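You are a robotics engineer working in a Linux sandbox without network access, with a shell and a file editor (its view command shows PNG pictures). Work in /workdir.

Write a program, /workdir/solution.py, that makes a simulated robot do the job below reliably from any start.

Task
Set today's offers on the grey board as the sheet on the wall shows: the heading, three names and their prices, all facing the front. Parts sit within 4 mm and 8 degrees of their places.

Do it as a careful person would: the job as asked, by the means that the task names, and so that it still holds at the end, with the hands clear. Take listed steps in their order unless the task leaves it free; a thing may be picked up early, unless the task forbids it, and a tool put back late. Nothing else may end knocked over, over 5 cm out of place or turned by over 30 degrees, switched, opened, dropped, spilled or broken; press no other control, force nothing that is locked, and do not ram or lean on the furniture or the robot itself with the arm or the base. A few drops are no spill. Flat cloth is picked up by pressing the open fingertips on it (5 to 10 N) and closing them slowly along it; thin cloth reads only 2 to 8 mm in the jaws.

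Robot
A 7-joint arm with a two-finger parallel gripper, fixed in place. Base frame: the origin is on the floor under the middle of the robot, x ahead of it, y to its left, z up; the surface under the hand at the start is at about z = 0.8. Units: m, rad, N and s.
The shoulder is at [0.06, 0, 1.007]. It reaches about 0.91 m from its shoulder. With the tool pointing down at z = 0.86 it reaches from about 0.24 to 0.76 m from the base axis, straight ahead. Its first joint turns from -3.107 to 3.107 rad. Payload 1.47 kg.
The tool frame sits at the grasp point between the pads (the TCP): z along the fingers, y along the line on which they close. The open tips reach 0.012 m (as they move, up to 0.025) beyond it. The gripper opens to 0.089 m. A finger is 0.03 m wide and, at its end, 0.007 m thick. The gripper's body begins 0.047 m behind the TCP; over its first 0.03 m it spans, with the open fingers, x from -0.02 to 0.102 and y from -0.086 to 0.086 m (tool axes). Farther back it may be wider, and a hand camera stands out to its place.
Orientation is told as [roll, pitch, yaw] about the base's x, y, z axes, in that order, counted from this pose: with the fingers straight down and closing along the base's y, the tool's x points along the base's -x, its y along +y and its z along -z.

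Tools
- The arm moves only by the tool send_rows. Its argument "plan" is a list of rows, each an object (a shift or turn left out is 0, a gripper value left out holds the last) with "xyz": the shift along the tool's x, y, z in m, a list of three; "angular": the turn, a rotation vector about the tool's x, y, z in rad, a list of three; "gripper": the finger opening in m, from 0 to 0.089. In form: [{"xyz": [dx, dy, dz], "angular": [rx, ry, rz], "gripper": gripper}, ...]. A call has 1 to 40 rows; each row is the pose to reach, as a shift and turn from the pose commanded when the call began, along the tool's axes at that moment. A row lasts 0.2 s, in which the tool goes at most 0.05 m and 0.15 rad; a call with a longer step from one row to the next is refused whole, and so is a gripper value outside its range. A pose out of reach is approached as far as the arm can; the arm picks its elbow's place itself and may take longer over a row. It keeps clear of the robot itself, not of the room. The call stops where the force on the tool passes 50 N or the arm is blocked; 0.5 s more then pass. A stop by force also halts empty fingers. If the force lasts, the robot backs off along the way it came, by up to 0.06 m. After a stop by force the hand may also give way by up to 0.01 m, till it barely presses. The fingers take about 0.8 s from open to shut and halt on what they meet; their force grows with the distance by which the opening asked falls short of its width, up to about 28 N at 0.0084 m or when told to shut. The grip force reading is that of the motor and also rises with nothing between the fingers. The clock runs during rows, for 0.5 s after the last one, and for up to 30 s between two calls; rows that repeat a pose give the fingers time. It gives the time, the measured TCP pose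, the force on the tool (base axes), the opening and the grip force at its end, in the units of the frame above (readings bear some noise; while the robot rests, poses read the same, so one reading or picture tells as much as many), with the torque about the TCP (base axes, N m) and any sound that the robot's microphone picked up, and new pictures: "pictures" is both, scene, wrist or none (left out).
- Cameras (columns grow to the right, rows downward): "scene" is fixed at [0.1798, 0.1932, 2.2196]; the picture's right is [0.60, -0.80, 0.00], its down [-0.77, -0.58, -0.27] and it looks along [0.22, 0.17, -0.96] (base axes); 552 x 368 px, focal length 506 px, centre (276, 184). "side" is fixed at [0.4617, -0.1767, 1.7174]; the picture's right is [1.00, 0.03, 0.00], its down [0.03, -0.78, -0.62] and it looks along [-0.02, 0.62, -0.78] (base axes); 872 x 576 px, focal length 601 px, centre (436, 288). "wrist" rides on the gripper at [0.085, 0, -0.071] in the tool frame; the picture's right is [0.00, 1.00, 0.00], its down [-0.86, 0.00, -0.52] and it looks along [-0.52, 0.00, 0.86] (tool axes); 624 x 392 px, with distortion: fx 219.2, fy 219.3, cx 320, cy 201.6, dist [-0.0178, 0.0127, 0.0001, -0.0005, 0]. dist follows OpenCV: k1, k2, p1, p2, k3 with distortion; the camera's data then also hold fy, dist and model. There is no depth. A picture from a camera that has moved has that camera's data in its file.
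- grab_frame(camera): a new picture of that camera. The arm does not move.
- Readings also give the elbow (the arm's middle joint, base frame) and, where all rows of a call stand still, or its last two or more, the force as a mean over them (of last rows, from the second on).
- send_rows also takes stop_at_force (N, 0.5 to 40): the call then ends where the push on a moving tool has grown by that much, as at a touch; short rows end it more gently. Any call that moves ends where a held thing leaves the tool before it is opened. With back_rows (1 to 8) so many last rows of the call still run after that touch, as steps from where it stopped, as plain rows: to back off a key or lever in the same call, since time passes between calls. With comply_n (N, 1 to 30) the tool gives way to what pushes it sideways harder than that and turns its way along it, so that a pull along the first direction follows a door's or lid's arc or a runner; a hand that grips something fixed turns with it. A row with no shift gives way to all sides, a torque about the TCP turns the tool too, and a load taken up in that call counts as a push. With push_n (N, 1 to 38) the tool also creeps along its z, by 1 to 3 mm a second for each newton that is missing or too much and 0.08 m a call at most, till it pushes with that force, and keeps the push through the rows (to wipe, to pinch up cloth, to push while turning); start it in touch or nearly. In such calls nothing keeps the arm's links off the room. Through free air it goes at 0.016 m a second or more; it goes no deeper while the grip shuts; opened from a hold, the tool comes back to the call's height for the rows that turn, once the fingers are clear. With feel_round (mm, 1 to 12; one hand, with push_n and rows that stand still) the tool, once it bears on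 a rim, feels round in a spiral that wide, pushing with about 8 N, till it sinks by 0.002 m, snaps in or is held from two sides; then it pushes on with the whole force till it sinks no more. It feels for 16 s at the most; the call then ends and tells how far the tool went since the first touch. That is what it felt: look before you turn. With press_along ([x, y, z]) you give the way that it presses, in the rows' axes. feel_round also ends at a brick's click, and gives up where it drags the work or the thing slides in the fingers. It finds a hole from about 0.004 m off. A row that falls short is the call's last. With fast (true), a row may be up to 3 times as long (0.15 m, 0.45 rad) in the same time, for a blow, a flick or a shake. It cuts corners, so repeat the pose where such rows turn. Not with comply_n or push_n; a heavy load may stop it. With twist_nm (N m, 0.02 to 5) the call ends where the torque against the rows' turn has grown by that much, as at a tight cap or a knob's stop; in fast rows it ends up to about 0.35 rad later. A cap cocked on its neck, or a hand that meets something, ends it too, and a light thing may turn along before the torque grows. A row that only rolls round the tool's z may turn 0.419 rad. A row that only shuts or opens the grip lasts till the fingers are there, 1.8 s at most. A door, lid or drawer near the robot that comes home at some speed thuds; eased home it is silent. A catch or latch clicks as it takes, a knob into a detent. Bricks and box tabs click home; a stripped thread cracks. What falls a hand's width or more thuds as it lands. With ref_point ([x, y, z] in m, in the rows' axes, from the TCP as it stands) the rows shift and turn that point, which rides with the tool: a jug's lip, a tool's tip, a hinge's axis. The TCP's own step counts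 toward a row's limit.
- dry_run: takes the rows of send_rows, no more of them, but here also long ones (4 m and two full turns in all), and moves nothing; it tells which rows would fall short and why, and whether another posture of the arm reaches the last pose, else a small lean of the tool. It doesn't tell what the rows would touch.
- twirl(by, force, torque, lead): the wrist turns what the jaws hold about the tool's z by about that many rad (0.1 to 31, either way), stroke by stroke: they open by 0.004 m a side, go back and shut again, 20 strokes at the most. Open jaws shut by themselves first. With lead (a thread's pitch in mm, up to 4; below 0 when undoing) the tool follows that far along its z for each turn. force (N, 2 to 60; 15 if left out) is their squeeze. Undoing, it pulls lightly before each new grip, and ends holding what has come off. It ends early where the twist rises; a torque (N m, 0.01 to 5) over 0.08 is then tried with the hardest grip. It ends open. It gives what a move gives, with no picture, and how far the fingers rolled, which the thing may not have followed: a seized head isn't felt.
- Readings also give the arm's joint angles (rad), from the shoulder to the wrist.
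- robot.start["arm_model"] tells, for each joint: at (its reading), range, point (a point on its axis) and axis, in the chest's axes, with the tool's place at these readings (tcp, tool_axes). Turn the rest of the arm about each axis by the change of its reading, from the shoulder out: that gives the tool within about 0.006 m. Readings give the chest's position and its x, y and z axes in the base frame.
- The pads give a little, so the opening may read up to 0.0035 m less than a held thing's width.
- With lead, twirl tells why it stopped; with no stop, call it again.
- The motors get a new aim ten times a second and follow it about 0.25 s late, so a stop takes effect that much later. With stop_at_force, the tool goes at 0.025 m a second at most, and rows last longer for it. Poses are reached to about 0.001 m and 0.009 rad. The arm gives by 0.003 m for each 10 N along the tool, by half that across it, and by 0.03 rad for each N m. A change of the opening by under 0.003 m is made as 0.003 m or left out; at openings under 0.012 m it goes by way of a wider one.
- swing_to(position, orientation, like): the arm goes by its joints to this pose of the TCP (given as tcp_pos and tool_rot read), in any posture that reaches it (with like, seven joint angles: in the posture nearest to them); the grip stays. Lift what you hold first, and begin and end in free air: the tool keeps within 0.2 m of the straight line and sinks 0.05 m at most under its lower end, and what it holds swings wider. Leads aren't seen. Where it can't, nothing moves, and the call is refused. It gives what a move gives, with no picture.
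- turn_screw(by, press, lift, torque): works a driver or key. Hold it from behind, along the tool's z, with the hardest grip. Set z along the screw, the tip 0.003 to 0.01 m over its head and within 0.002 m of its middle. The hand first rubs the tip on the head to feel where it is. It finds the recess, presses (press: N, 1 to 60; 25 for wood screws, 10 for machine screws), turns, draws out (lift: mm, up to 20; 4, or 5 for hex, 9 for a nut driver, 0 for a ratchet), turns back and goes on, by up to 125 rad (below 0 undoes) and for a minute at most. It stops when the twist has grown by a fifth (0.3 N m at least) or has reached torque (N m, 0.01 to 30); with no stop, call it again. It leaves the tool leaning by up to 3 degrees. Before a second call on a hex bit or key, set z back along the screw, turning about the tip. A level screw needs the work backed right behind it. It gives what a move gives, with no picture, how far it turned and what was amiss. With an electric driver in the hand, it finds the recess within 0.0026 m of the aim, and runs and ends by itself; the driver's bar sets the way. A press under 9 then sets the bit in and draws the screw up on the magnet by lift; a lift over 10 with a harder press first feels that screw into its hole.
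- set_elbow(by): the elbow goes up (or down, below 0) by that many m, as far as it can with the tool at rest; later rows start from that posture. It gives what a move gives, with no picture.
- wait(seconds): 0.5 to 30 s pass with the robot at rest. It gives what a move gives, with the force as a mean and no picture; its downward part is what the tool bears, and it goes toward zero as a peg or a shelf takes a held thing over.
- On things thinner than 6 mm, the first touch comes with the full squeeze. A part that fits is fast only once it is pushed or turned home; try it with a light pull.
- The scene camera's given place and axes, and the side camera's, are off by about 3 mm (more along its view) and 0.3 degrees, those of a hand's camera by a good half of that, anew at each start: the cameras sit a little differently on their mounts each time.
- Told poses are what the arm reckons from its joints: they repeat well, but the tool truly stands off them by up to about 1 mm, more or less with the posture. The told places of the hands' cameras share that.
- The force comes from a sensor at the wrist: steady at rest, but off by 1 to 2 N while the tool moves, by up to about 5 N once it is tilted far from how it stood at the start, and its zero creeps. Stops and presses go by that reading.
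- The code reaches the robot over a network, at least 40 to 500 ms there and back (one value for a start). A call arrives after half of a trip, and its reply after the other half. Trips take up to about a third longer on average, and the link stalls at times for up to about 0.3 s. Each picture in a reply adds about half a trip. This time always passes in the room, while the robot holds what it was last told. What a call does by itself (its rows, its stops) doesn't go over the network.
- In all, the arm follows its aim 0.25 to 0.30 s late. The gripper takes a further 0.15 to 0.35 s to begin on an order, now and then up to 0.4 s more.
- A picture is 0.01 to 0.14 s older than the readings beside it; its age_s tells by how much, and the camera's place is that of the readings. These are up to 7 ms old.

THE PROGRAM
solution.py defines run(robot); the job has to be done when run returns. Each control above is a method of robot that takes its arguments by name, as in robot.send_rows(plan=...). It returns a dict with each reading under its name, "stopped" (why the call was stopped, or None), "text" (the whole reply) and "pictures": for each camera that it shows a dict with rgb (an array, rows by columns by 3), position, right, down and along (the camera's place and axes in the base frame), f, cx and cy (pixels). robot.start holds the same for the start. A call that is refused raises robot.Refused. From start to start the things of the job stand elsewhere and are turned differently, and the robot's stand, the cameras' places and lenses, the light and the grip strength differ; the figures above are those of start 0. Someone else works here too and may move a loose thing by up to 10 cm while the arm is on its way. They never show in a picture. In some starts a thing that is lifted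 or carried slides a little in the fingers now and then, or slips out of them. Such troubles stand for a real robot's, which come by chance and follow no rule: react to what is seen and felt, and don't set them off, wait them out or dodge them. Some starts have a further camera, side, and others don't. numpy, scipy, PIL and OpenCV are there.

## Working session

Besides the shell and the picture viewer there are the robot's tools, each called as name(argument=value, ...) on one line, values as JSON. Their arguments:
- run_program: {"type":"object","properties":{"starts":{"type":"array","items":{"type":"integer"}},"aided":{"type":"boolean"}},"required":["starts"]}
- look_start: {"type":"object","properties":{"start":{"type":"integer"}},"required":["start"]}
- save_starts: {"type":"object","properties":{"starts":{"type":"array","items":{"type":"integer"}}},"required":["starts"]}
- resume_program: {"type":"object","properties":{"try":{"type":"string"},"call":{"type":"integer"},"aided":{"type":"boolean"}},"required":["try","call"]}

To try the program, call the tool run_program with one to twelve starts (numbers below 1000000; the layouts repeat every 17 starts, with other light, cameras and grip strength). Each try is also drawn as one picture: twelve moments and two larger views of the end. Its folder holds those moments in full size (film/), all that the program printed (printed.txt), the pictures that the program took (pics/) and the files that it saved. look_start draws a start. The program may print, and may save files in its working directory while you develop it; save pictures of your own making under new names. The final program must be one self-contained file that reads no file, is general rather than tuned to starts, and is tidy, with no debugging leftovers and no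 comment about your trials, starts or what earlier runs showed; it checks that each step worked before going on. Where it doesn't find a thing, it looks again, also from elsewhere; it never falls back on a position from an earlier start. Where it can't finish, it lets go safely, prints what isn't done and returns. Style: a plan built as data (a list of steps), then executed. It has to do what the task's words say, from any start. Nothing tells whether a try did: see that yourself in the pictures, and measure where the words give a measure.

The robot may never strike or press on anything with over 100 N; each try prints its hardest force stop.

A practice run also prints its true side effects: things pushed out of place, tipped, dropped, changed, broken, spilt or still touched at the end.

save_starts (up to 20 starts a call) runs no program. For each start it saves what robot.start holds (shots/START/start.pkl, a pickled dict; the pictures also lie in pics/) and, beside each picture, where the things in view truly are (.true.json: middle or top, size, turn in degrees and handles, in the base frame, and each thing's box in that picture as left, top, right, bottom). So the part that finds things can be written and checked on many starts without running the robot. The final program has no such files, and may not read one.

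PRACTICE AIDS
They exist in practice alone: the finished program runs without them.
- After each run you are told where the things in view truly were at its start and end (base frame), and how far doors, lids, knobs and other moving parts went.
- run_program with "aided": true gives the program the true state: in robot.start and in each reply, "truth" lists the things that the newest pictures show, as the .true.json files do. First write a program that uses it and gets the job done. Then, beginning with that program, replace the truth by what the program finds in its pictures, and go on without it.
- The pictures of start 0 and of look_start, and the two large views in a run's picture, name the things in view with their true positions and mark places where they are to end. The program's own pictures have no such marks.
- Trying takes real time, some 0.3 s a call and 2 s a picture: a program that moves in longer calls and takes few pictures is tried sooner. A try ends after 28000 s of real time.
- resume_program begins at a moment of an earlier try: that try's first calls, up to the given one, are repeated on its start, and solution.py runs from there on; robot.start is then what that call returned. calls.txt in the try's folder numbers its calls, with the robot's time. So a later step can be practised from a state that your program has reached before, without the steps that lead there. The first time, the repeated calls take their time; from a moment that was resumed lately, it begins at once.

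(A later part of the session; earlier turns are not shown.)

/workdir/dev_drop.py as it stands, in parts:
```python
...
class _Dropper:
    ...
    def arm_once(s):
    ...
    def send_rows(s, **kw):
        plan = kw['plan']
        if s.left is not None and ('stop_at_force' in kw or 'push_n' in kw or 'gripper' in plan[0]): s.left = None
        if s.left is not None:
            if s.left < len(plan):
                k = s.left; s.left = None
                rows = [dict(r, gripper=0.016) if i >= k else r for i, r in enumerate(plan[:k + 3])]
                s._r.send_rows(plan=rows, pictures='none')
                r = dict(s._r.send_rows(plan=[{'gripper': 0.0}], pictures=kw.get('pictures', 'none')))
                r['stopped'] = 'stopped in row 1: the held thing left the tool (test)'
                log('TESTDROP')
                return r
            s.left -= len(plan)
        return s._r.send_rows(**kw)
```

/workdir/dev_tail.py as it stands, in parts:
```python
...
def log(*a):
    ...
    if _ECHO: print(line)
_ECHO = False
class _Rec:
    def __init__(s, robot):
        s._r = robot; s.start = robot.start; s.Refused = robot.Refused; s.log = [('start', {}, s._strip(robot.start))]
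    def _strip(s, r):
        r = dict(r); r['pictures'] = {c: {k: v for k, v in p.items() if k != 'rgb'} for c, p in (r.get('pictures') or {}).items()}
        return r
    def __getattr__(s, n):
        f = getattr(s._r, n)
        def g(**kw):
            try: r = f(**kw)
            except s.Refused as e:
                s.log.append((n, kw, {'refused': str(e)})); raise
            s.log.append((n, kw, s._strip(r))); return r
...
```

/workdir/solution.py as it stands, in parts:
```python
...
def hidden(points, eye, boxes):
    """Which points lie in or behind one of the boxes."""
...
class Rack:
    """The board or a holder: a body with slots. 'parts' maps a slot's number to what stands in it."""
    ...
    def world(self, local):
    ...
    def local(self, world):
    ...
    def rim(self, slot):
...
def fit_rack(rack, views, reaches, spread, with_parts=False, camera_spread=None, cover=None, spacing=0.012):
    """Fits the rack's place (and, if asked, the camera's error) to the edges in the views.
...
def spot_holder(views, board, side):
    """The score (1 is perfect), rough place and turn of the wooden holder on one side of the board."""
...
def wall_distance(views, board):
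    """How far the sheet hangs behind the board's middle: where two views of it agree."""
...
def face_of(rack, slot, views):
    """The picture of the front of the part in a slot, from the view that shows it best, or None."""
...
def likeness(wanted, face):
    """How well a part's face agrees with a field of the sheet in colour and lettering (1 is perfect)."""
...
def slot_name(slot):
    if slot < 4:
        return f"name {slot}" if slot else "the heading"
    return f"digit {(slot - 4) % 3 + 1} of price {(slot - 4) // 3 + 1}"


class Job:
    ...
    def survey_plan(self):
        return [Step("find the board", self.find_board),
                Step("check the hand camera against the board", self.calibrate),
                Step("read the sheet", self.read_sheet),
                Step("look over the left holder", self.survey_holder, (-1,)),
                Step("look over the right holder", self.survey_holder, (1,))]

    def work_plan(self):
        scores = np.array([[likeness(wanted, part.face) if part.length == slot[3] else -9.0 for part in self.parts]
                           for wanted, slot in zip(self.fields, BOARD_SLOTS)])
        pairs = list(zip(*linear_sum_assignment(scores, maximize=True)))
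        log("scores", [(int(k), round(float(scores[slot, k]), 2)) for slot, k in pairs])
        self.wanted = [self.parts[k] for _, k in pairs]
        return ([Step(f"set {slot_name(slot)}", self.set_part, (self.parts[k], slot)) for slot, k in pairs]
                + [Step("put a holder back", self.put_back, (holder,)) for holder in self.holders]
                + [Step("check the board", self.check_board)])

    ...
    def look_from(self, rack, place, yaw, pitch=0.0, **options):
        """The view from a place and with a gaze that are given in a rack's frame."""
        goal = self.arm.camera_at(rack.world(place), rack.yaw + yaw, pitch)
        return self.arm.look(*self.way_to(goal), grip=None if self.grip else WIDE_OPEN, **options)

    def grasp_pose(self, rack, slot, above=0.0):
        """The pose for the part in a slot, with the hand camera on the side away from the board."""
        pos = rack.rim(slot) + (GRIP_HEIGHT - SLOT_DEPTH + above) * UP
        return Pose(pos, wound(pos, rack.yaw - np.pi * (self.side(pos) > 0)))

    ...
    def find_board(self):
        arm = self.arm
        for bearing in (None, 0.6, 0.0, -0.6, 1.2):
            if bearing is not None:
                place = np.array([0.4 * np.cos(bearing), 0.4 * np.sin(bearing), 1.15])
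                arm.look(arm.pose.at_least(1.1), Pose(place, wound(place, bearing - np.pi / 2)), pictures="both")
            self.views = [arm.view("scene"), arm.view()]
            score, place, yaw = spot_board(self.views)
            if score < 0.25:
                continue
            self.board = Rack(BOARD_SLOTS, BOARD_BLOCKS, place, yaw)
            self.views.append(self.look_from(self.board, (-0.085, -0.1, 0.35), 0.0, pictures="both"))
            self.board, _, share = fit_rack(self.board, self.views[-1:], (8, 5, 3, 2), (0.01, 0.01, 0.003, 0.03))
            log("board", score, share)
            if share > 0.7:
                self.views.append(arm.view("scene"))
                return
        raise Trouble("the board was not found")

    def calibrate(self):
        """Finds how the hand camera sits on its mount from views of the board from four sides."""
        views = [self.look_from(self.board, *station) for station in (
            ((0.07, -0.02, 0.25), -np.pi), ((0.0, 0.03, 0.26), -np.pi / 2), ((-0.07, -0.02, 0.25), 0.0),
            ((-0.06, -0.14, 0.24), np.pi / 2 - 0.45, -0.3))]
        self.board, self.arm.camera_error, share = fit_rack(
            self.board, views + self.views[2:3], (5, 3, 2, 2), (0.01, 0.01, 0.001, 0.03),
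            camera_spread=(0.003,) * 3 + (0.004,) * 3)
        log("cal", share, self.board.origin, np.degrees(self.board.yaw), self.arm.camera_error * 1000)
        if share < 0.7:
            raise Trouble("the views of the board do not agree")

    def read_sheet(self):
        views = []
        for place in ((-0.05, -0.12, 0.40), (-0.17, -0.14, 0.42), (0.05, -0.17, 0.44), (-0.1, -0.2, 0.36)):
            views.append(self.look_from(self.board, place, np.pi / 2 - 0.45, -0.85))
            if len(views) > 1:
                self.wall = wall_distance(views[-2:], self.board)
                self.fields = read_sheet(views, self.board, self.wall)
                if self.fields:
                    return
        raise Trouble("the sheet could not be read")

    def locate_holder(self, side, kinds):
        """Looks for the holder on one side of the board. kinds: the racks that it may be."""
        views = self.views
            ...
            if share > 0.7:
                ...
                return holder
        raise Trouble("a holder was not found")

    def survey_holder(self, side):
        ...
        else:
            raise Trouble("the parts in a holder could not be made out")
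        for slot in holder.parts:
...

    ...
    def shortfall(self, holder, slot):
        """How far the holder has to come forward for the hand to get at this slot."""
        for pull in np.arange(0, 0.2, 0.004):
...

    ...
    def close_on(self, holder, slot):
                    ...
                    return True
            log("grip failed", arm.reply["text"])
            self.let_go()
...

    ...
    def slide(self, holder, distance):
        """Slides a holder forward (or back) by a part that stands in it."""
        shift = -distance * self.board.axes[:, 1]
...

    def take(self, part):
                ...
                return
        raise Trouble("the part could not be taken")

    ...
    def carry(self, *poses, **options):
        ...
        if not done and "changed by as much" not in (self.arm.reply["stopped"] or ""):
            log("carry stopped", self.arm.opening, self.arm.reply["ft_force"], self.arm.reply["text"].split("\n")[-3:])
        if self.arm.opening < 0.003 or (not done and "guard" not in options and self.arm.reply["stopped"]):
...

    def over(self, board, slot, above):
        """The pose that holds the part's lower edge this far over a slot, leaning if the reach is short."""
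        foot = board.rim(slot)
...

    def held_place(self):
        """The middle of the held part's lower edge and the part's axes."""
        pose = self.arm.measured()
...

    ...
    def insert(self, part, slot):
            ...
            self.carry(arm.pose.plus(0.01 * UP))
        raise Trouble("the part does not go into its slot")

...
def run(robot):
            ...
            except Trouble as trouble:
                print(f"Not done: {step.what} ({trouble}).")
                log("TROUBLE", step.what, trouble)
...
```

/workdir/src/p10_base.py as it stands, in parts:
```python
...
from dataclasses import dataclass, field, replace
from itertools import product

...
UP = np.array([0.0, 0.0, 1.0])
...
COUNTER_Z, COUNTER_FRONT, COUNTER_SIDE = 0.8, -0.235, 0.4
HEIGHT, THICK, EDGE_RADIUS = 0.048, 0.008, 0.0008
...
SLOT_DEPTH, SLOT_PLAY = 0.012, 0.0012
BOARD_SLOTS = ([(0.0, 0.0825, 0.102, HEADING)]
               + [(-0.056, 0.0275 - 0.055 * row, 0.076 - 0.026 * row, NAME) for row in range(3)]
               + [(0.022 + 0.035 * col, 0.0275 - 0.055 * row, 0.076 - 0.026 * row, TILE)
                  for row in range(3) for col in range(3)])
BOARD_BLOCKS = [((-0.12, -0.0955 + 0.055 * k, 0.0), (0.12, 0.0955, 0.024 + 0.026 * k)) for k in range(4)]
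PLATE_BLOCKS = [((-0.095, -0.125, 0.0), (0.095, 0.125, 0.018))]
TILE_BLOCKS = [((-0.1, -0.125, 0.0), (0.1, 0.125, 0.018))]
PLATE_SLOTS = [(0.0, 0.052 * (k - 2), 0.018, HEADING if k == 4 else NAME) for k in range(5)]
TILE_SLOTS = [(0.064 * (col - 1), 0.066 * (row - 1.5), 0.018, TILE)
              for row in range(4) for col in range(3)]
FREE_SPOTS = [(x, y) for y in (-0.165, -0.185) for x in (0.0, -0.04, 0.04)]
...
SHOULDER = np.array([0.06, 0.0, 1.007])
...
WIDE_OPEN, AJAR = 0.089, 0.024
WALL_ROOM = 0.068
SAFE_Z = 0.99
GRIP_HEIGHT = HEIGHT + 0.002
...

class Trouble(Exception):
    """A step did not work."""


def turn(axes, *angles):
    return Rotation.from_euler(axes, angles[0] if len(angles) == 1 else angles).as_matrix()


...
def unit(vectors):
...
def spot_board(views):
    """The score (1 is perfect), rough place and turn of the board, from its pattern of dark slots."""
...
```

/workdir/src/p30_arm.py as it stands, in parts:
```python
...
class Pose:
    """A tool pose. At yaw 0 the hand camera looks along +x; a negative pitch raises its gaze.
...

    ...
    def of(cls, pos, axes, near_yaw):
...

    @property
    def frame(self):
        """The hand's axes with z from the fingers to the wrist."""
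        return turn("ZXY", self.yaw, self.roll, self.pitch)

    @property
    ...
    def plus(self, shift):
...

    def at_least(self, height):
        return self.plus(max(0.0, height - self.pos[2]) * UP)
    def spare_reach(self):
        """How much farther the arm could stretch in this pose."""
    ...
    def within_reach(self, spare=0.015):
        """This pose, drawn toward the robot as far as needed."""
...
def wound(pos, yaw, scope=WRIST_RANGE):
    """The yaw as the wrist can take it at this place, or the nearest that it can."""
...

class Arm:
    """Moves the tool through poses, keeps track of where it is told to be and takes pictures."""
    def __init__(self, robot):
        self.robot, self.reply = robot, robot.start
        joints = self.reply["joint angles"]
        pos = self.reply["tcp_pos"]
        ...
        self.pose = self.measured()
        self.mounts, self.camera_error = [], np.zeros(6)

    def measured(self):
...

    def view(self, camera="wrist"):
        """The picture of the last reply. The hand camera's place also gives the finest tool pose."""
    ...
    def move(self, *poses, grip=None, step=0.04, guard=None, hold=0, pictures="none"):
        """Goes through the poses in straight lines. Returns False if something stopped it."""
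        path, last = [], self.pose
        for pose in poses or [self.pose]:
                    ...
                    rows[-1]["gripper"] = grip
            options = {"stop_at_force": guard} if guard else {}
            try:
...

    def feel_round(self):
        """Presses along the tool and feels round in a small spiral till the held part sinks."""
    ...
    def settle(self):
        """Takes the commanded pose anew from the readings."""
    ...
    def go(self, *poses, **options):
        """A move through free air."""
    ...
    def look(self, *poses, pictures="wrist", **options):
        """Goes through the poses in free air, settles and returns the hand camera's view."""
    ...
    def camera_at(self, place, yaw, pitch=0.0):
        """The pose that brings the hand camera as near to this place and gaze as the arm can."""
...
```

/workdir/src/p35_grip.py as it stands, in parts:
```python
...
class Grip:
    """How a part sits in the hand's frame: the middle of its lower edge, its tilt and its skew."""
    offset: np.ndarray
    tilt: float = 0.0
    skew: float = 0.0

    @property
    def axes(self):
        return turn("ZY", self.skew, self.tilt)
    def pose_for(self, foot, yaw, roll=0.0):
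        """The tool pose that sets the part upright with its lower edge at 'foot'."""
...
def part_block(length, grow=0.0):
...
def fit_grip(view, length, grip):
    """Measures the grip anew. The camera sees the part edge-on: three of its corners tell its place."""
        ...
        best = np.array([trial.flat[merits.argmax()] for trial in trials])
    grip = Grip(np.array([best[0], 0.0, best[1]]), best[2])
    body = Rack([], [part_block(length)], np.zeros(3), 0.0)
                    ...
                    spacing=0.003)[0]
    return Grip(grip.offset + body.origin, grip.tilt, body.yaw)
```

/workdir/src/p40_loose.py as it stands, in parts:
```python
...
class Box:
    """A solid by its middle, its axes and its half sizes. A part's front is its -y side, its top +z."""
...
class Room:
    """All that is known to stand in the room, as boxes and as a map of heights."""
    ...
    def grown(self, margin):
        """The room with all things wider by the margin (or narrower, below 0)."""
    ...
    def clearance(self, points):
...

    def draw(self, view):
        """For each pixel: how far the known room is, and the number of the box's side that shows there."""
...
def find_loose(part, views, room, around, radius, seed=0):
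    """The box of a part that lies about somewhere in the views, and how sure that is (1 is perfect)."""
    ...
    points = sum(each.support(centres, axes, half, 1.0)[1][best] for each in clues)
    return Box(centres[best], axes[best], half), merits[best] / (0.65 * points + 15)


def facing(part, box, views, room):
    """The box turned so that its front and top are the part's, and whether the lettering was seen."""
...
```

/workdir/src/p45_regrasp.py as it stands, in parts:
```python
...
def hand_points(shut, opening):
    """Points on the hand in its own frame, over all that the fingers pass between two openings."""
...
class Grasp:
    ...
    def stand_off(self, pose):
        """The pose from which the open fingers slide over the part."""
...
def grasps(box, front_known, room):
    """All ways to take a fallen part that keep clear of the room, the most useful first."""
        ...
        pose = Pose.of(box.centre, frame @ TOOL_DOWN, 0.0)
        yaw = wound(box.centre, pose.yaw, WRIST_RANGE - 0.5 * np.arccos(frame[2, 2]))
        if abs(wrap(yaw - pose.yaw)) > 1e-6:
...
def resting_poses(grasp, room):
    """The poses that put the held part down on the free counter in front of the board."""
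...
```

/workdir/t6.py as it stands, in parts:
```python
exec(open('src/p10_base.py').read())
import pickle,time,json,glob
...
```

```bash
cd /workdir && cp -r src tmp/src_ctx3 && python3 - <<'E'
import re
def sub(path, old, new, count=1):
    s=open(path).read(); assert old in s, (path, old); open(path,'w').write(s.replace(old,new,count))

sub('src/p10_base.py','''class Trouble(Exception):
    """A step did not work."""
''','''class Trouble(Exception):
    """A step did not work."""


class Dropped(Trouble):
    """The part has left the fingers."""
''')
sub('src/p10_base.py','from itertools import product','from itertools import islice, product')

# ---- arm
sub('src/p30_arm.py','''    def at_least(self, height):''','''    def level(self):
        return Pose(self.pos, self.yaw)

    def row_to(self, other):
        """The other pose as a row of a call that begins at this one."""
        return {"xyz": ((other.pos - self.pos) @ self.axes).tolist(),
                "angular": Rotation.from_matrix(self.axes.T @ other.axes).as_rotvec().tolist()}

    def at_least(self, height):''')
sub('src/p30_arm.py','''class Arm:''','''def in_steps(poses, step, swing):
    """The straight lines from pose to pose, cut into steps no longer than these (m, rad)."""
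    path = []
    for last, pose in zip(poses, poses[1:]):
        shift, change = pose.pos - last.pos, pose.angles - last.angles
        count = max(1, int(np.ceil(max(np.linalg.norm(shift) / step, np.abs(change).sum() / swing))))
        path += [Pose(last.pos + shift * k / count, *(last.angles + change * k / count))
                 for k in range(1, count + 1)]
    return path


class Arm:''')
s=open('src/p30_arm.py').read()
a=s.index('        path, last = [], self.pose'); b=s.index('            options = {"stop_at_force"')
s=s[:a]+'''        path = in_steps([self.pose, *(poses or [self.pose])], step, 0.14)
        path += path[-1:] * hold
        while path:
            start, rows = self.pose, []
            while path and len(rows) < 40 and np.abs(path[0].angles - start.angles).sum() < 2.9:
                self.pose = path.pop(0)
                rows.append(start.row_to(self.pose) | ({} if grip is None else {"gripper": float(grip)}))
'''+s[b:]
s=s.replace('''    def feel_round(self):''','''    def reaches(self, poses):
        """Whether the arm can get through all these poses from where it is."""
        rows = [self.pose.row_to(pose) for pose in in_steps([self.pose, *poses], 1.0, 1.5)]
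        try:
            return "fall short" not in self.robot.dry_run(plan=rows)["text"]
        except self.robot.Refused:
            return False

    @property
    def askew(self):
        """Whether the elbow has drifted so far aside that the shoulder may run out of travel."""
        return abs(self.reply["joint angles"][2]) > 1.2

    def straighten(self):
        """Swings the elbow back over the arm. The tool keeps its pose."""
        bearing = np.arctan2(self.pose.pos[1], self.pose.pos[0] - SHOULDER[0])
        posture = [bearing, -0.3, 0.0, 1.9, 0.0, 1.45, bearing - np.pi - self.pose.yaw]
        try:
            self.reply = self.robot.swing_to(position=self.reply["tcp_pos"], orientation=self.reply["tool_rot"],
                                             like=[float(angle) for angle in posture])
        except self.robot.Refused:
            return
        self.settle()

    def feel_round(self):''')
open('src/p30_arm.py','w').write(s)

# ---- grip
sub('src/p35_grip.py','''    """How a part sits in the hand's frame: the middle of its lower edge, its tilt and its skew."""
    offset: np.ndarray
''','''    """How a part sits in the hand's frame: the middle of its lower edge, its tilt and its skew.

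    'reverse' tells that its front is on the hand's +y side.
    """
    offset: np.ndarray
    reverse: bool
''')
sub('src/p35_grip.py','''    grip = Grip(np.array([best[0], 0.0, best[1]]), best[2])''','''    grip = Grip(np.array([best[0], 0.0, best[1]]), grip.reverse, best[2])''')
sub('src/p35_grip.py','''    return Grip(grip.offset + body.origin, grip.tilt, body.yaw)''','''    return replace(grip, offset=grip.offset + body.origin, skew=body.yaw)''')

# ---- room
sub('src/p40_loose.py','''    def draw(self, view):''','''    def clear_height(self, poses, points):
        """How high the TCP has to be for these points of the hand to pass over all but the wall."""
        gaps = [self.clearance(pose.pos + points @ pose.frame.T) for pose in poses]
        return max(pose.pos[2] - gap[gap > -0.4].min(initial=1.0) for pose, gap in zip(poses, gaps))

    def draw(self, view):''')
sub('src/p40_loose.py','''    return Box(centres[best], axes[best], half), merits[best] / (0.65 * points + 15)
''','''    return levelled(Box(centres[best], axes[best], half), room), merits[best] / (0.65 * points + 15)


def levelled(box, room):
    """The box set flat on what is under it, if it very nearly lies so."""
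    upward = np.abs(box.axes[2]).argmax()
    axis = box.axes[:, upward] * np.sign(box.axes[2, upward])
    flat = replace(box, axes=Rotation.from_rotvec(np.cross(axis, UP)).as_matrix() @ box.axes)
    flat.axes = Rotation.align_vectors(UP, flat.axes[:, upward] * np.sign(axis @ box.axes[:, upward]))[0].as_matrix() @ flat.axes
    gap = room.grown(-0.001).clearance(flat.points((5, 3, 5))).min()
    flat.centre = flat.centre - gap * UP
    return flat if np.abs(flat.points() - box.points()).max() < 0.003 else box
''')
sub('src/p40_loose.py','''    flat = replace(box, axes=Rotation.from_rotvec(np.cross(axis, UP)).as_matrix() @ box.axes)
    flat.axes = Rotation.align_vectors(UP, flat.axes[:, upward] * np.sign(axis @ box.axes[:, upward]))[0].as_matrix() @ flat.axes
''','''    righting = unit(np.cross(axis, UP)) * np.arccos(min(axis[2], 1.0))
    flat = replace(box, axes=Rotation.from_rotvec(righting).as_matrix() @ box.axes)
''')
sub('src/p45_regrasp.py','WRIST_RANGE - 0.5 * np.arccos(frame[2, 2]))','WRIST_RANGE - 0.5 * np.arccos(min(frame[2, 2], 1.0)))')
E
cat > src/p50_job.py <<'E'


# ---------------------------------------------------------------- the job

@dataclass(eq=False)
class Part:
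    """A plate or a tile. It stands in a rack's slot, or else is about at 'place' or was found as 'box'."""
    length: float
    face: np.ndarray
    rack: Rack
    slot: int
    place: np.ndarray = None
    box: Box = None

    @property
    def half(self):
        return np.array([self.length, THICK, HEIGHT]) / 2

    def lose(self, place):
        """Notes that the part is no longer in a slot, but somewhere near this place."""
        if self.rack:
            del self.rack.parts[self.slot]
        self.rack, self.box, self.place = None, None, np.array([place[0], place[1], COUNTER_Z])


@dataclass
class Step:
    what: str
    action: object
    arguments: tuple = ()


def slot_name(slot):
    if slot < 4:
        return f"name {slot}" if slot else "the heading"
    return f"digit {(slot - 4) % 3 + 1} of price {(slot - 4) // 3 + 1}"


class Job:
    def __init__(self, robot):
        self.arm = Arm(robot)
        self.board = self.wall = self.fields = self.grip = None
        self.holders, self.parts, self.views, self.wanted = [], [], [], []

    # ------------------------------------------------------------ the plans

    def survey_plan(self):
        return [Step("find the board", self.find_board),
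                Step("check the hand camera against the board", self.calibrate),
                Step("read the sheet", self.read_sheet),
                Step("look over the left holder", self.survey_holder, (-1,)),
                Step("look over the right holder", self.survey_holder, (1,)),
                Step("pair the sheet's fields with parts", self.choose_parts)]

    def work_plan(self):
        return [Step(f"set {slot_name(slot)}", self.set_part, (part, slot)) for slot, part in enumerate(self.wanted)]

    def closing_plan(self):
        return ([Step("slide a holder back", self.put_back, (holder,)) for holder in self.holders]
                + [Step("make the board agree with the sheet", self.check_board)])

    # ------------------------------------------------------------ getting about

    def room(self, without=None):
        loose = [part.box for part in self.parts if part.box and part is not without]
        return Room(self.board, self.holders, self.wall, loose)

    def side(self, point):
        return 1 if self.board.local(point)[0] > 0 else -1

    def forward_to(self, pose, line):
        """The pose, moved away from the wall till it is no farther back than this line of the board's frame."""
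        return pose.plus(-max(0.0, self.board.local(pose.pos)[1] - line) * self.board.axes[:, 1])

    def way_to(self, goal, start=None, held=None, room=None):
        """Poses that lead up, across and down to the goal. The wrist turns level and well clear of the wall."""
        stops = [start or self.arm.pose, goal]
        if abs(goal.yaw - stops[0].yaw) > 0.5:
            stops[1:1] = [self.forward_to(pose.level(), -0.02) for pose in stops]
        height = 0.0 if held else SAFE_Z
        if self.wall:
            points = np.vstack([hand_points(0.0, WIDE_OPEN)] + ([held.points((9, 2, 4))] if held else []))
            path = stops[:1] + in_steps(stops, 0.015, 0.1)
            height = max(height, 0.012 + (room or self.room()).grown(0.012).clear_height(path, points))
        return [pose.at_least(height).within_reach(0.005 if held else 0.015) for pose in stops] + [goal]

    def look_from(self, rack, place, yaw, pitch=0.0, **options):
        """The view from a place and with a gaze that are given in a rack's frame."""
        goal = self.arm.camera_at(rack.world(place), rack.yaw + yaw, pitch)
        return self.arm.look(*self.way_to(goal), grip=WIDE_OPEN, **options)

    def mind_elbow(self):
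        if self.arm.askew:
            place = SHOULDER + 0.32 * unit((self.board.origin - SHOULDER) * [1, 1, 0]) + 0.1 * UP
            self.arm.go(*self.way_to(Pose(place, wound(place, self.arm.pose.yaw, 2.0))))
            self.arm.straighten()
            log("straightened", self.arm.reply["joint angles"])

    def grasp_pose(self, rack, slot, above=0.0):
        """The pose for the part in a slot, with the hand camera on the side away from the board."""
        pos = rack.rim(slot) + (GRIP_HEIGHT - SLOT_DEPTH + above) * UP
        return Pose(pos, wound(pos, rack.yaw - np.pi * (self.side(pos) > 0)))

    # ------------------------------------------------------------ the survey

    def find_board(self):
        arm = self.arm
        for bearing in (None, 0.6, 0.0, -0.6, 1.2):
            if bearing is not None:
                place = np.array([0.4 * np.cos(bearing), 0.4 * np.sin(bearing), 1.15])
                arm.look(arm.pose.at_least(1.1), Pose(place, wound(place, bearing - np.pi / 2)), pictures="both")
            self.views = [arm.view("scene"), arm.view()]
            score, place, yaw = spot_board(self.views)
            if score < 0.25:
                continue
            self.board = Rack(BOARD_SLOTS, BOARD_BLOCKS, place, yaw)
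            self.views.append(self.look_from(self.board, (-0.085, -0.1, 0.35), 0.0, pictures="both"))
            self.board, _, share = fit_rack(self.board, self.views[-1:], (8, 5, 3, 2), (0.01, 0.01, 0.003, 0.03))
            log("board", score, share)
            if share > 0.7:
                self.views.append(arm.view("scene"))
                return
        raise Trouble("the board was not found")

    def calibrate(self):
        """Finds how the hand camera sits on its mount from views of the board from four sides."""
        views = [self.look_from(self.board, *station) for station in (
            ((0.07, -0.02, 0.25), -np.pi), ((0.0, 0.03, 0.26), -np.pi / 2), ((-0.07, -0.02, 0.25), 0.0),
            ((-0.06, -0.14, 0.24), np.pi / 2 - 0.45, -0.3))]
        self.board, self.arm.camera_error, share = fit_rack(
            self.board, views + self.views[2:3], (5, 3, 2, 2), (0.01, 0.01, 0.001, 0.03),
            camera_spread=(0.003,) * 3 + (0.004,) * 3)
        log("cal", share, self.board.origin, np.degrees(self.board.yaw), self.arm.camera_error * 1000)
        if share < 0.7:
            raise Trouble("the views of the board do not agree")

    def read_sheet(self):
        views = []
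        for place in ((-0.05, -0.12, 0.40), (-0.17, -0.14, 0.42), (0.05, -0.17, 0.44), (-0.1, -0.2, 0.36)):
            views.append(self.look_from(self.board, place, np.pi / 2 - 0.45, -0.85))
            if len(views) > 1:
                wall = wall_distance(views[-2:], self.board)
                self.fields = read_sheet(views, self.board, wall)
                if self.fields:
                    self.wall = wall
                    return
        raise Trouble("the sheet could not be read")

    def locate_holder(self, side, kinds):
        """Looks for the holder on one side of the board. kinds: the racks that it may be."""
        views = self.views
        for aside, forward in ((0.08, 0.02), (0.03, 0.09), (0.12, -0.02), (0.0, 0.0)):
            _, place, yaw = spot_holder(views, self.board, side)
            rough = Rack([], [], place - 0.018 * UP, yaw)
            top = self.look_from(rough, (aside * side, -forward, 0.27), -np.pi * (side > 0), pictures="both")
            views = [top, self.arm.view("scene")]
            _, place, yaw = spot_holder(views, self.board, side)
            fits = [fit_rack(replace(kind, origin=place - 0.018 * UP, yaw=yaw), [top], (8, 5, 3, 2),
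                             (0.01, 0.01, 0.001, 0.05), with_parts=True) for kind in kinds]
            holder, _, share = max(fits, key=lambda fit: fit[2])
            log("holder", side, np.array([fit[2] for fit in fits]), holder.origin, np.degrees(holder.yaw))
            if share > 0.7:
                self.views = views + self.views
                return holder
        raise Trouble("a holder was not found")

    def survey_holder(self, side):
        kinds = [Rack(slots, blocks, None, 0.0, dict.fromkeys(range(len(slots))))
                 for slots, blocks in ((PLATE_SLOTS, PLATE_BLOCKS), (TILE_SLOTS, TILE_BLOCKS))]
        for _ in range(3):
            self.mind_elbow()
            holder = self.locate_holder(side, kinds)
            views = [self.look_from(holder, (0, y, 0.17), np.pi / 2, -0.35) for y in (-0.17, -0.055)]
            holder, _, share = fit_rack(holder, views + self.views[:1], (3, 2), (0.001, 0.001, 0.001, 0.005),
                                        with_parts=True)
            log("fronts", share, holder.origin[2] * 1000)
            if share > 0.8:
                break
        else:
            raise Trouble("the parts in a holder could not be made out")
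        for slot in holder.parts:
            holder.parts[slot] = Part(holder.slots[slot][3], face_of(holder, slot, views), holder, slot)
        self.holders.append(holder)
        self.parts += holder.parts.values()

    def choose_parts(self):
        scores = np.array([[likeness(wanted, part.face) if part.length == slot[3] else -9.0 for part in self.parts]
                           for wanted, slot in zip(self.fields, BOARD_SLOTS)])
        slots, chosen = linear_sum_assignment(scores, maximize=True)
        log("scores", chosen, scores[slots, chosen])
        if len(slots) < len(BOARD_SLOTS) or scores[slots, chosen].min() < 0.7:
            raise Trouble("a field has no part like it")
        self.wanted = [self.parts[k] for k in chosen]

    # ------------------------------------------------------------ taking from a holder

    def shortfall(self, holder, slot):
        """How far the holder has to come forward for the hand to get at this slot."""
        for pull in np.arange(0, 0.2, 0.004):
            pose = self.grasp_pose(holder, slot, 0.064).plus(-pull * self.board.axes[:, 1])
            if pose.spare_reach() > 0.008 and self.wall - self.board.local(pose.pos)[1] > WALL_ROOM:
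                break
        return pull

    def relocate(self, holder):
        side = self.side(holder.origin)
        self.views = [self.look_from(self.board, (0.2 * side, -0.1, 0.35), -np.pi * (side > 0), pictures="both"),
                      self.arm.view("scene")]
        found = self.locate_holder(side, [holder])
        holder.origin[:2], holder.yaw = found.origin[:2], found.yaw

    def close_on(self, holder, slot):
        """Grips the part in a slot. If it is not where it had been, finds the holder anew and returns False."""
        arm = self.arm
        view = arm.look(*self.way_to(self.grasp_pose(holder, slot, 0.045)), grip=AJAR)
        fitted, _, share = fit_rack(holder, [view], (8, 5, 3, 2), (0.004, 0.004, 0.00005, 0.03), with_parts=True)
        log("hover", slot, round(share, 2), (fitted.origin - holder.origin) @ holder.axes * 1000)
        if share > 0.6:
            holder.origin, holder.yaw = fitted.origin, fitted.yaw
            if arm.move(self.grasp_pose(holder, slot, 0.03), self.grasp_pose(holder, slot), guard=4):
                arm.go(grip=0.0)
                if abs(arm.opening - THICK) < 0.004:
                    return True
            log("grip failed", arm.reply["stopped"], arm.opening)
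            self.let_go()
        self.relocate(holder)
        return False

    def let_go(self):
        arm = self.arm
        arm.move(grip=min(max(arm.opening, THICK) + 0.012, WIDE_OPEN))
        self.grip = None
        arm.move(arm.pose.plus(0.045 * arm.pose.frame[:, 2]).within_reach(0.002), step=0.025)

    def slide(self, holder, distance):
        """Slides a holder forward (or back) by a part that stands in it."""
        shift = -distance * self.board.axes[:, 1]
        ends = [holder, replace(holder, origin=holder.origin + shift)]
        handle = min(holder.parts, key=lambda slot: (max(self.shortfall(end, slot) for end in ends),
                                                     abs(holder.slots[slot][0]), abs(holder.slots[slot][1])))
        if self.close_on(holder, handle):
            start = self.arm.pose
            self.arm.move(start.plus(shift), guard=15)
            holder.origin = holder.origin + (self.arm.pose.pos - start.pos) * [1, 1, 0]
            holder.pulled += (start.pos - self.arm.pose.pos) @ self.board.axes[:, 1]
            log("slid", distance, holder.pulled, self.arm.reply["stopped"])
            self.let_go()

    def take(self, part):
        holder, misses = part.rack, 0
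        for _ in range(6):
            if self.shortfall(holder, part.slot) > 0:
                self.slide(holder, 0.006 + max(self.shortfall(holder, other.slot)
                                               for other in self.wanted if other.rack is holder))
            elif self.close_on(holder, part.slot):
                self.grip = Grip(-GRIP_HEIGHT * UP, self.side(self.arm.pose.pos) > 0)
                part.lose(self.arm.pose.pos)
                self.carry(*(self.arm.pose.plus(height * UP) for height in (0.006, 0.016, 0.035, 0.064)))
                return
            elif (misses := misses + 1) == 3:
                part.lose(holder.rim(part.slot))
                break
        raise Trouble("the part could not be taken")

    def put_back(self, holder):
        for _ in range(3):
            if abs(holder.pulled) > 0.01:
                self.slide(holder, -holder.pulled)
        if abs(holder.pulled) > 0.01:
            raise Trouble("the holder would not slide")

    # ------------------------------------------------------------ taking a part that has fallen

    def look_round(self, centre, yaw, height):
        """Views of a place from four sides, from this height or as low as the things around it allow."""
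        arm, room, views, poses = self.arm, self.room().grown(0.02), [], []
        for gaze in yaw + np.pi / 2 * np.arange(4):
            pose = arm.camera_at(centre + turn("z", gaze) @ [-0.09, 0.0, height], gaze)
            camera_back = -0.11 * np.sin(pose.yaw - self.board.yaw)
            pose = self.forward_to(pose, self.wall - 0.11 - max(0.0, camera_back - 0.04))
            pose = pose.at_least(0.015 + room.clear_height([pose], hand_points(WIDE_OPEN, WIDE_OPEN)))
            poses.append(pose.within_reach())
        poses.sort(key=lambda pose: pose.yaw)
        for pose in poses[::1 if arm.pose.yaw < np.mean([pose.yaw for pose in poses]) else -1]:
            try:
                views.append(arm.look(*self.way_to(pose), grip=WIDE_OPEN))
            except Trouble:
                log("look failed")
                continue
        if len(views) < 2:
            raise Trouble("the place could not be looked at")
        return views

    def search(self, part):
        """Finds a fallen part, roughly from high up and then from close by. Tells if its front was seen."""
        places = [part.place, self.board.world([*FREE_SPOTS[0], 0])] + [rack.origin for rack in self.holders]
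        for place in places[:1] * 2 + [self.board.origin] + places[1:]:
            self.mind_elbow()
            if not part.box:
                views = self.look_round(place, self.board.yaw, 0.26)
                for holder in self.holders:
                    fitted, _, share = fit_rack(holder, views, (5, 3, 2), (0.002, 0.002, 0.0001, 0.01), True)
                    if share > 0.6:
                        holder.origin, holder.yaw = fitted.origin, fitted.yaw
                part.box, merit = find_loose(part, views, self.room(part), place, 0.2)
                log("rough", merit, describe(self, part))
            rough = part.box
            flat = rough.axes[:2, np.argmin(np.abs(rough.axes[2]))]
            views = self.look_round(rough.centre, np.arctan2(flat[1], flat[0]), 0.15)
            room = self.room(part)
            part.box, merit = find_loose(part, views, room, rough.centre, 0.04 + part.length / 2)
            log("close", merit, describe(self, part))
            if merit > 0.3:
                part.box, front_seen = facing(part, part.box, views, room)
                log("facing", front_seen, describe(self, part))
                return front_seen
            part.box = None
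        raise Trouble("the fallen part was not found")

    def regrasps(self, part, front_seen):
        """The grasps of a fallen part that the arm can do, each with its way there and on to where it is put."""
        room, others = self.room(), self.room(part)
        for grasp in islice(grasps(part.box, front_seen, others), 60):
            there = self.way_to(grasp.stand_off(grasp.pose), room=room) + [grasp.pose]
            if grasp.up is None:
                if self.arm.reaches(there):
                    yield grasp, there, None
                continue
            for rest in islice(resting_poses(grasp, others), 3):
                onward = self.way_to(rest.plus(0.008 * UP), grasp.pose, grasp.held, others)
                if self.arm.reaches(there + onward + [rest, grasp.stand_off(rest)]):
                    yield grasp, there, onward + [rest]
                    break

    def pick(self, grasp, there):
        """Grips a fallen part and lifts it a little. Returns False if it did not get hold of it."""
        arm = self.arm
        arm.go(*there[:-1], grip=grasp.opening)
        arm.move(there[-1], guard=4)
        log("pick", (arm.pose.pos - there[-1].pos) * 1000, arm.reply["ft_force"])
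        if np.linalg.norm(arm.pose.pos - there[-1].pos) < 0.003:
            arm.move(grip=0.0)
            log("closed", arm.opening * 1000, arm.reply["ft_force"])
            if -0.005 < arm.opening - grasp.width < 0.002:
                arm.move(arm.pose.plus(0.012 * UP), step=0.004)
                return arm.opening > grasp.width - 0.005
            arm.move(grip=grasp.opening)
        arm.move(there[-2], guard=10)
        return False

    def put_down(self, part, grasp, onward):
        arm, rest = self.arm, onward[-1]
        self.carry(*onward[:-1], step=0.03)
        self.carry(rest.plus(-0.005 * UP), guard=2.5, step=0.002)
        log("put", (arm.pose.pos - rest.pos) * 1000, arm.reply["ft_force"], arm.opening * 1000)
        arm.move(grip=grasp.opening)
        arm.move(grasp.stand_off(arm.pose), step=0.015)
        part.lose(rest.pos)
        part.box = Box(rest.pos + rest.frame @ grasp.held.centre, rest.frame @ grasp.held.axes, part.half)

    def recover(self, part):
        """Turns a fallen part over, grasp by grasp, till it can be taken by its upper edge, and takes it."""
        misses = 0
        for _ in range(10):
            front_seen = self.search(part)
            choices = list(islice(self.regrasps(part, front_seen), 1 + misses))
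            if not choices:
                raise Trouble("the fallen part lies where the fingers cannot get at it")
            grasp, there, onward = choices[-1]
            log("grasp", describe_grasp(grasp, onward))
            if not self.pick(grasp, there):
                misses += 1
                continue
            part.lose(self.arm.pose.pos)
            if onward is None:
                self.grip = Grip(grasp.held.centre - HEIGHT / 2 * UP, grasp.held.axes[1, 1] < 0)
                return
            self.put_down(part, grasp, [pose.at_least(self.arm.pose.pos[2]) for pose in onward[:1]] + onward[1:])
            misses = 0
        raise Trouble("the fallen part could not be stood up")

    # ------------------------------------------------------------ setting on the board

    def carry(self, *poses, **options):
        """A move with a part in the hand. With a guard it tells whether it ended without a touch."""
        arm = self.arm
        done = arm.move(*poses, **options)
        if arm.opening < 0.003 or "left the tool" in (arm.reply["stopped"] or ""):
            log("DROP", arm.opening, arm.reply["stopped"], self.board.local(arm.pose.pos))
            raise Dropped("the part fell")
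        if not done and "guard" not in options:
            raise Trouble(f"the arm did not get through ({arm.reply['stopped'] or 'it fell short'})")
        return done

    def over(self, board, slot, above):
        """The pose that holds the part's lower edge this far over a slot, leaning if the reach is short."""
        foot = board.rim(slot)
        yaw = wound(foot, board.yaw - np.pi * self.grip.reverse)
        for lean in np.radians(np.arange(0, 6.1, 0.5)) * np.cos(yaw - board.yaw):
            if self.grip.pose_for(foot + max(above, 0.0) * UP, yaw, lean).spare_reach() > 0.005:
                break
        return self.grip.pose_for(foot + above * UP, yaw, lean)

    def held_place(self):
        """The middle of the held part's lower edge and the part's axes."""
        pose = self.arm.measured()
        return pose.pos + pose.frame @ self.grip.offset, pose.frame @ self.grip.axes

    def bring(self, part, slot):
        """Carries the held part to over its slot, with room for it to have slid down in the fingers."""
        held = Box(self.grip.offset + (HEIGHT / 2 - 0.004) * UP, self.grip.axes, part.half + 0.004 * UP)
        self.carry(*self.way_to(self.over(self.board, slot, 0.022), held=held))

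    def aim(self, part, slot):
        """Looks at the held part just over its slot. Measures the grip and returns the board as seen from here."""
        arm = self.arm
        if not self.carry(self.over(self.board, slot, 0.009), guard=4, hold=1, pictures="wrist"):
            self.carry(arm.pose.plus(0.008 * UP), hold=2, pictures="wrist")
        view = arm.view()
        arm.pose = Pose.of(*view.hand[:2], arm.pose.yaw)
        self.grip = fit_grip(view, part.length, self.grip)
        foot, axes = self.held_place()

        def behind_part(points, view):
            return hidden((points - foot) @ axes, (view.pos - foot) @ axes, [part_block(part.length, 0.002)])
        board, _, share = fit_rack(self.board, [view], (4, 3, 2), (0.002, 0.002, 0.0001, 0.004), cover=behind_part)
        log("over", slot, share, (board.origin - self.board.origin) @ board.axes * 1000, "grip",
            (self.grip.offset + GRIP_HEIGHT * UP) * 1000, np.degrees([self.grip.tilt, self.grip.skew, arm.pose.roll]))
        if share < 0.6:
            raise Trouble("the board is not where it was")
        return board

    def insert(self, part, slot):
        def depth():
            return self.board.rim(slot)[2] - self.held_place()[0][2]

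        for _ in range(4):
            board = self.aim(part, slot)
            home = self.over(board, slot, -SLOT_DEPTH - 0.002)
            self.carry(self.over(board, slot, 0.004), home, guard=5, step=0.003)
            log("depth", depth() * 1000, self.arm.reply["ft_force"])
            if depth() < 0.008:
                self.carry(home, guard=7, step=0.002)
                log("depth 2", depth() * 1000, self.arm.reply["ft_force"])
            if depth() < 0.008:
                self.arm.feel_round()
                log("felt", depth() * 1000, self.arm.reply["ft_force"])
            if depth() > 0.008 and self.arm.opening > 0.003:
                return
            self.carry(self.arm.pose.plus(0.01 * UP))
        raise Trouble("the part does not go into its slot")

    def put_aside(self, part):
        """Stands what the hand holds on the free counter in front of the board."""
        arm, spot = self.arm, self.board.world([*FREE_SPOTS[0], 0.18])
        arm.move(*self.way_to(Pose(spot, wound(spot, self.board.yaw)), held=Box(-0.03 * UP, np.eye(3), part.half)))
        arm.move(Pose(arm.pose.pos * [1, 1, 0] + (COUNTER_Z + 0.02) * UP, *arm.pose.angles), guard=3)
        part.lose(arm.pose.pos)
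        self.let_go()

    def set_part(self, part, slot):
        failures = 0
        for _ in range(8):
            try:
                self.mind_elbow()
                (self.take if part.rack else self.recover)(part)
                self.bring(part, slot)
                self.insert(part, slot)
            except Dropped:
                part.lose(self.arm.pose.pos)
                self.grip = None
            except Trouble as trouble:
                log("TROUBLE", slot, trouble)
                if self.arm.holding:
                    self.put_aside(part)
                if (failures := failures + 1) == 3:
                    raise
            else:
                self.let_go()
                self.board.parts[slot], part.rack, part.slot = part, self.board, slot
                return
        raise Trouble("the part keeps falling")

    # ------------------------------------------------------------ the end

    def faults(self):
        """Looks at the board from the front. Returns the slots that do not show their field of the sheet."""
        self.mind_elbow()
        views = [self.look_from(self.board, (x, y, z), np.pi / 2, -0.35)
                 for x, y, z in ((0.05, -0.19, 0.19), (-0.04, -0.1, 0.24))]
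        scores = [likeness(field, face_of(self.board, slot, views)) for slot, field in enumerate(self.fields)]
        log("final", np.array(scores))
        return [slot for slot, score in enumerate(scores) if score < 0.8]

    def check_board(self):
        faults = self.faults()
        for slot in faults:
            part = self.wanted[slot]
            if part.rack is self.board:
                part.lose(self.board.rim(slot))
            attempt(Step(f"set {slot_name(slot)} anew", self.set_part, (part, slot)))
        if faults and (faults := self.faults()):
            raise Trouble("not right: " + ", ".join(map(slot_name, faults)))

    def withdraw(self):
        self.look_from(self.board, (-0.085, -0.12, 0.37), 0.0)


def attempt(step):
    """Runs a step. Says so if it did not work."""
    try:
        step.action(*step.arguments)
    except Trouble as trouble:
        print(f"Not done: {step.what} ({trouble}).")
        return False
    return True


def run(robot):
    job = Job(robot)
    if all(attempt(step) for step in job.survey_plan()):
        for step in job.work_plan() + job.closing_plan():
            attempt(step)
    else:
        print("Not done: the offers are not set.")
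    if job.board:
        attempt(Step("move the hand clear", job.withdraw))
E
python3 - <<'E'
def sub(path, old, new, count=1):
    s=open(path).read(); assert old in s, (path, old); open(path,'w').write(s.replace(old,new,count))
sub('/workdir/src/p30_arm.py','''        self.mounts, self.camera_error = [], np.zeros(6)
''','''        self.mounts, self.camera_error, self.shut = [], np.zeros(6), False
''')
sub('/workdir/src/p30_arm.py','''    def view(self, camera="wrist"):''','''    @property
    def holding(self):
        return self.shut and self.opening > 0.003

    def view(self, camera="wrist"):''')
sub('/workdir/src/p30_arm.py','''        path += path[-1:] * hold
''','''        path += path[-1:] * hold
        self.shut = self.shut if grip is None else grip == 0
''')
sub('/workdir/dev_tail.py','''_ECHO = False
''','''_ECHO = False
def describe(job, part):
    b = part.box; s = f"at {np.round(job.board.local(b.centre) * 1000).astype(int)} up {np.round(b.axes[2], 2)}"
    tr = job.arm.reply.get('truth') or []
    tr = [t for t in (tr['things'] if isinstance(tr, dict) else tr) if abs(max(t['size']) - max(part.length, HEIGHT)) < 0.003]
    if tr:
        t = min(tr, key=lambda t: np.linalg.norm(b.centre - t['centre']))
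        s += f" err {np.round((b.centre - t['centre']) @ job.board.axes * 1000, 1)} tilt {t['tilt']}"
    return s
def describe_grasp(g, onward):
    return (f"w{g.width*1000:.0f} m{g.margin*1000:.0f} r{np.degrees(g.pose.roll):.0f} p{np.degrees(g.pose.pitch):.0f} up {g.up}"
            + (f" >p{np.degrees(onward[-1].pitch):.0f}" if onward else ""))
''')
E
cat > dev_collect.py <<'E'
_take0 = Job.take
_carry0 = Job.carry
def _carry2(self, *poses, **o):
    if len(poses) == 4 and abs(poses[3].pos[2] - poses[0].pos[2] - 0.058) < 1e-6: self.arm.robot.arm_once()
    return _carry0(self, *poses, **o)
Job.carry = _carry2
_run1 = _run
def _run(robot): _run1(_Dropper(robot))
E
cat > build.sh <<'E'
if [ "$1" = drop ]; then cat src/p[0-9]*.py dev_tail.py dev_drop.py dev_collect.py > solution.py; else cat src/p[0-9]*.py dev_tail.py > solution.py; fi
python3 -m pyflakes solution.py 2>/dev/null; python3 -c "import solution"
E
sh build.sh drop; python3 --version; python3 tplan.py 2>&1 | cut -c1-170
```

```text
Python 3.13.15
0/6 [ 208 -139    5] up[-0.  1.  0.]: | w48 m4 r-2 p1 >p0 | w30 m4 r0 p53 >p-38 | w8 m4 r0 p-0 done 3s
0/9 [227 -51  42] up[0. 0. 1.]: | w8 m4 r1 p-0 done 1s
1/8 [292 -37  33] up[-1. -0.  0.]: | w8 m4 r-1 p-1 >p-0 | w8 m4 r-0 p45 >p-45 | w8 m4 r0 p0 done 3s
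1/11 [ 58 -64  34] up[ 0.1 -0.9  0.3]: | w30 m1 r3 p3 >p-15 | w30 m4 r-0 p53 >p-38 | w8 m4 r-0 p0 done 3s
10/7 [290 -74  33] up[ 1. -0.  0.]: | w8 m1 r0 p-2 >p0 | w8 m4 r0 p45 >p-45 | w8 m4 r0 p0 done 3s
13/10 [169 -52  32] up[ 0.9 -0.   0.4]: | w8 m4 r1 p28 >p-38 | w8 m4 r0 p-0 done 2s
16/4 [194 -21  35] up[0.3 0.  1. ]: | w8 m4 r0 p-15 done 1s
16/5 [143 -16   4] up[0. 1. 0.]: STUCK 1s
16/6 [205  49  33] up[-1. -0.  0.]: | w8 m4 r1 p2 >p0 | w8 m4 r0 p45 >p-45 | w8 m4 r0 p0 done 3s
16/9 [205  20  35] up[-1.  0.  0.]: | w8 m4 r1 p-2 >p-0 | w8 m4 r0 p45 >p-45 | w8 m4 r0 p0 done 3s
2/3 [-229  -44   21] up[-0.  1.  0.]: | w48 m4 r2 p-0 >p-0 | w48 m4 r-0 p38 >p-53 | w8 m4 r-0 p-38 >p53 | w8 m4 r-0 p-0 done 2s
2/4 [169 -49  23] up[ 0.1 -1.  -0.1]: | w30 m4 r-7 p22 >p15 | w30 m4 r0 p52 >p-38 | w8 m4 r0 p0 done 3s
2/8 [ 87 -28  63] up[ 0.9 -0.   0.5]: | w8 m4 r2 p33 >p-30 | w8 m4 r0 p0 done 2s
3/4 [147  35  14] up[1. 0. 0.]: | w8 m4 r-0 p-8 >p-7 | w8 m4 r0 p45 >p-45 | w8 m4 r0 p0 done 3s
3/6 [264 -97  22] up[-0.1 -1.   0. ]: | w30 m4 r-4 p1 >p-0 | w30 m4 r0 p52 >p-37 | w8 m4 r-0 p-0 done 3s
3/8 [318  13  43] up[-0. -0.  1.]: | w8 m4 r-0 p0 done 1s
3/10 [204 -32  30] up[ 0. -0.  1.]: | w8 m4 r-0 p-1 done 1s
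4/0 [  2  83 119] up[0.1 0.  1. ]: | w8 m4 r0 p-20 >p-15 | w8 m4 r0 p0 done 1s
4/2 [-177  -26   42] up[0. 0. 1.]: | w8 m4 r1 p-1 done 0s
4/5 [172  22  24] up[ 0. -0.  1.]: | w8 m4 r0 p1 done 1s
4/9 [140 -53   5] up[ 0. -1. -0.]: STUCK 1s
4/10 [259  -7  23] up[ 0.2 -1.   0. ]: | w48 m4 r-1 p3 >p-7 | w30 m4 r-0 p53 >p-38 | w8 m4 r0 p0 done 3s
4/11 [ 89 -80  39] up[ 1. -0. -0.]: | w8 m4 r1 p46 >p-45 | w8 m4 r0 p-0 done 2s
5/7 [144  17  20] up[-0.3 -0.8  0.6]: | w30 m1 r-16 p-7 >p45 | w8 m4 r0 p-0 done 2s
5/9 [247 -67  42] up[-0.  0.  1.]: | w8 m4 r0 p1 done 1s
6/0 [-106   80  125] up[0. 0. 1.]: | w8 m4 r0 p-2 done 0s
6/4 [20 25 97] up[0.3 0.1 0.9]: | w8 m1 r9 p-18 done 1s
8/2 [-244  -86   41] up[ 0.  -0.3  1. ]: | w8 m4 r-18 p-3 >p0 | w8 m4 r0 p0 done 1s
8/5 [103  43  80] up[-0. -1.  0.]: | w30 m1 r-2 p-37 >p52 | w8 m4 r0 p-0 done 2s
8/6 [188   5  42] up[-0. -0.  1.]: | w8 m4 r-0 p0 >p0 | w8 m4 r0 p0 done 2s
8/8 [ 68 -89  28] up[-0. -1.  0.]: | w30 m4 r-2 p0 >p-0 | w30 m4 r0 p52 >p-38 | w8 m4 r0 p-0 done 3s
9/0 [-238   60   31] up[0. 0. 1.]: | w8 m4 r1 p-2 done 0s
9/3 [-156  -82   45] up[0.1 0.  1. ]: | w8 m4 r1 p-4 done 0s
9/4 [183 -72  23] up[-0.  1.  0.]: | w30 m4 r-1 p51 >p-38 | w8 m4 r-0 p0 done 2s
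9/6 [95 45 81] up[ 0.1 -1.  -0. ]: STUCK 1s
9/7 [ 182 -160   23] up[-0.1  1.   0. ]: | w30 m4 r-3 p50 >p-37 | w8 m4 r0 p0 done 2s
9/9 [ 281 -131   33] up[-1. -0.  0.]: | w8 m4 r-0 p-1 >p-0 | w8 m4 r0 p45 >p-45 | w8 m4 r0 p0 done 3s
9/10 [ 42 -63  29] up[ 0. -1.  0.]: | w48 m4 r-2 p8 >p8 | w30 m4 r-0 p53 >p-38 | w8 m4 r0 p0 done 3s
```

```bash
cd /workdir && python3 - <<'E'
def sub(path, old, new, count=1):
    s=open(path).read(); assert old in s, (path, old); open(path,'w').write(s.replace(old,new,count))
sub('src/p50_job.py','''        for place in places[:1] * 2 + [self.board.origin] + places[1:]:
''','''        self.arm.move(self.arm.pose.at_least(SAFE_Z).within_reach(0.005))
        for place in places[:1] * 2 + [self.board.origin] + places[1:]:
''')
E
sh build.sh drop
```

```text
(no output)
```

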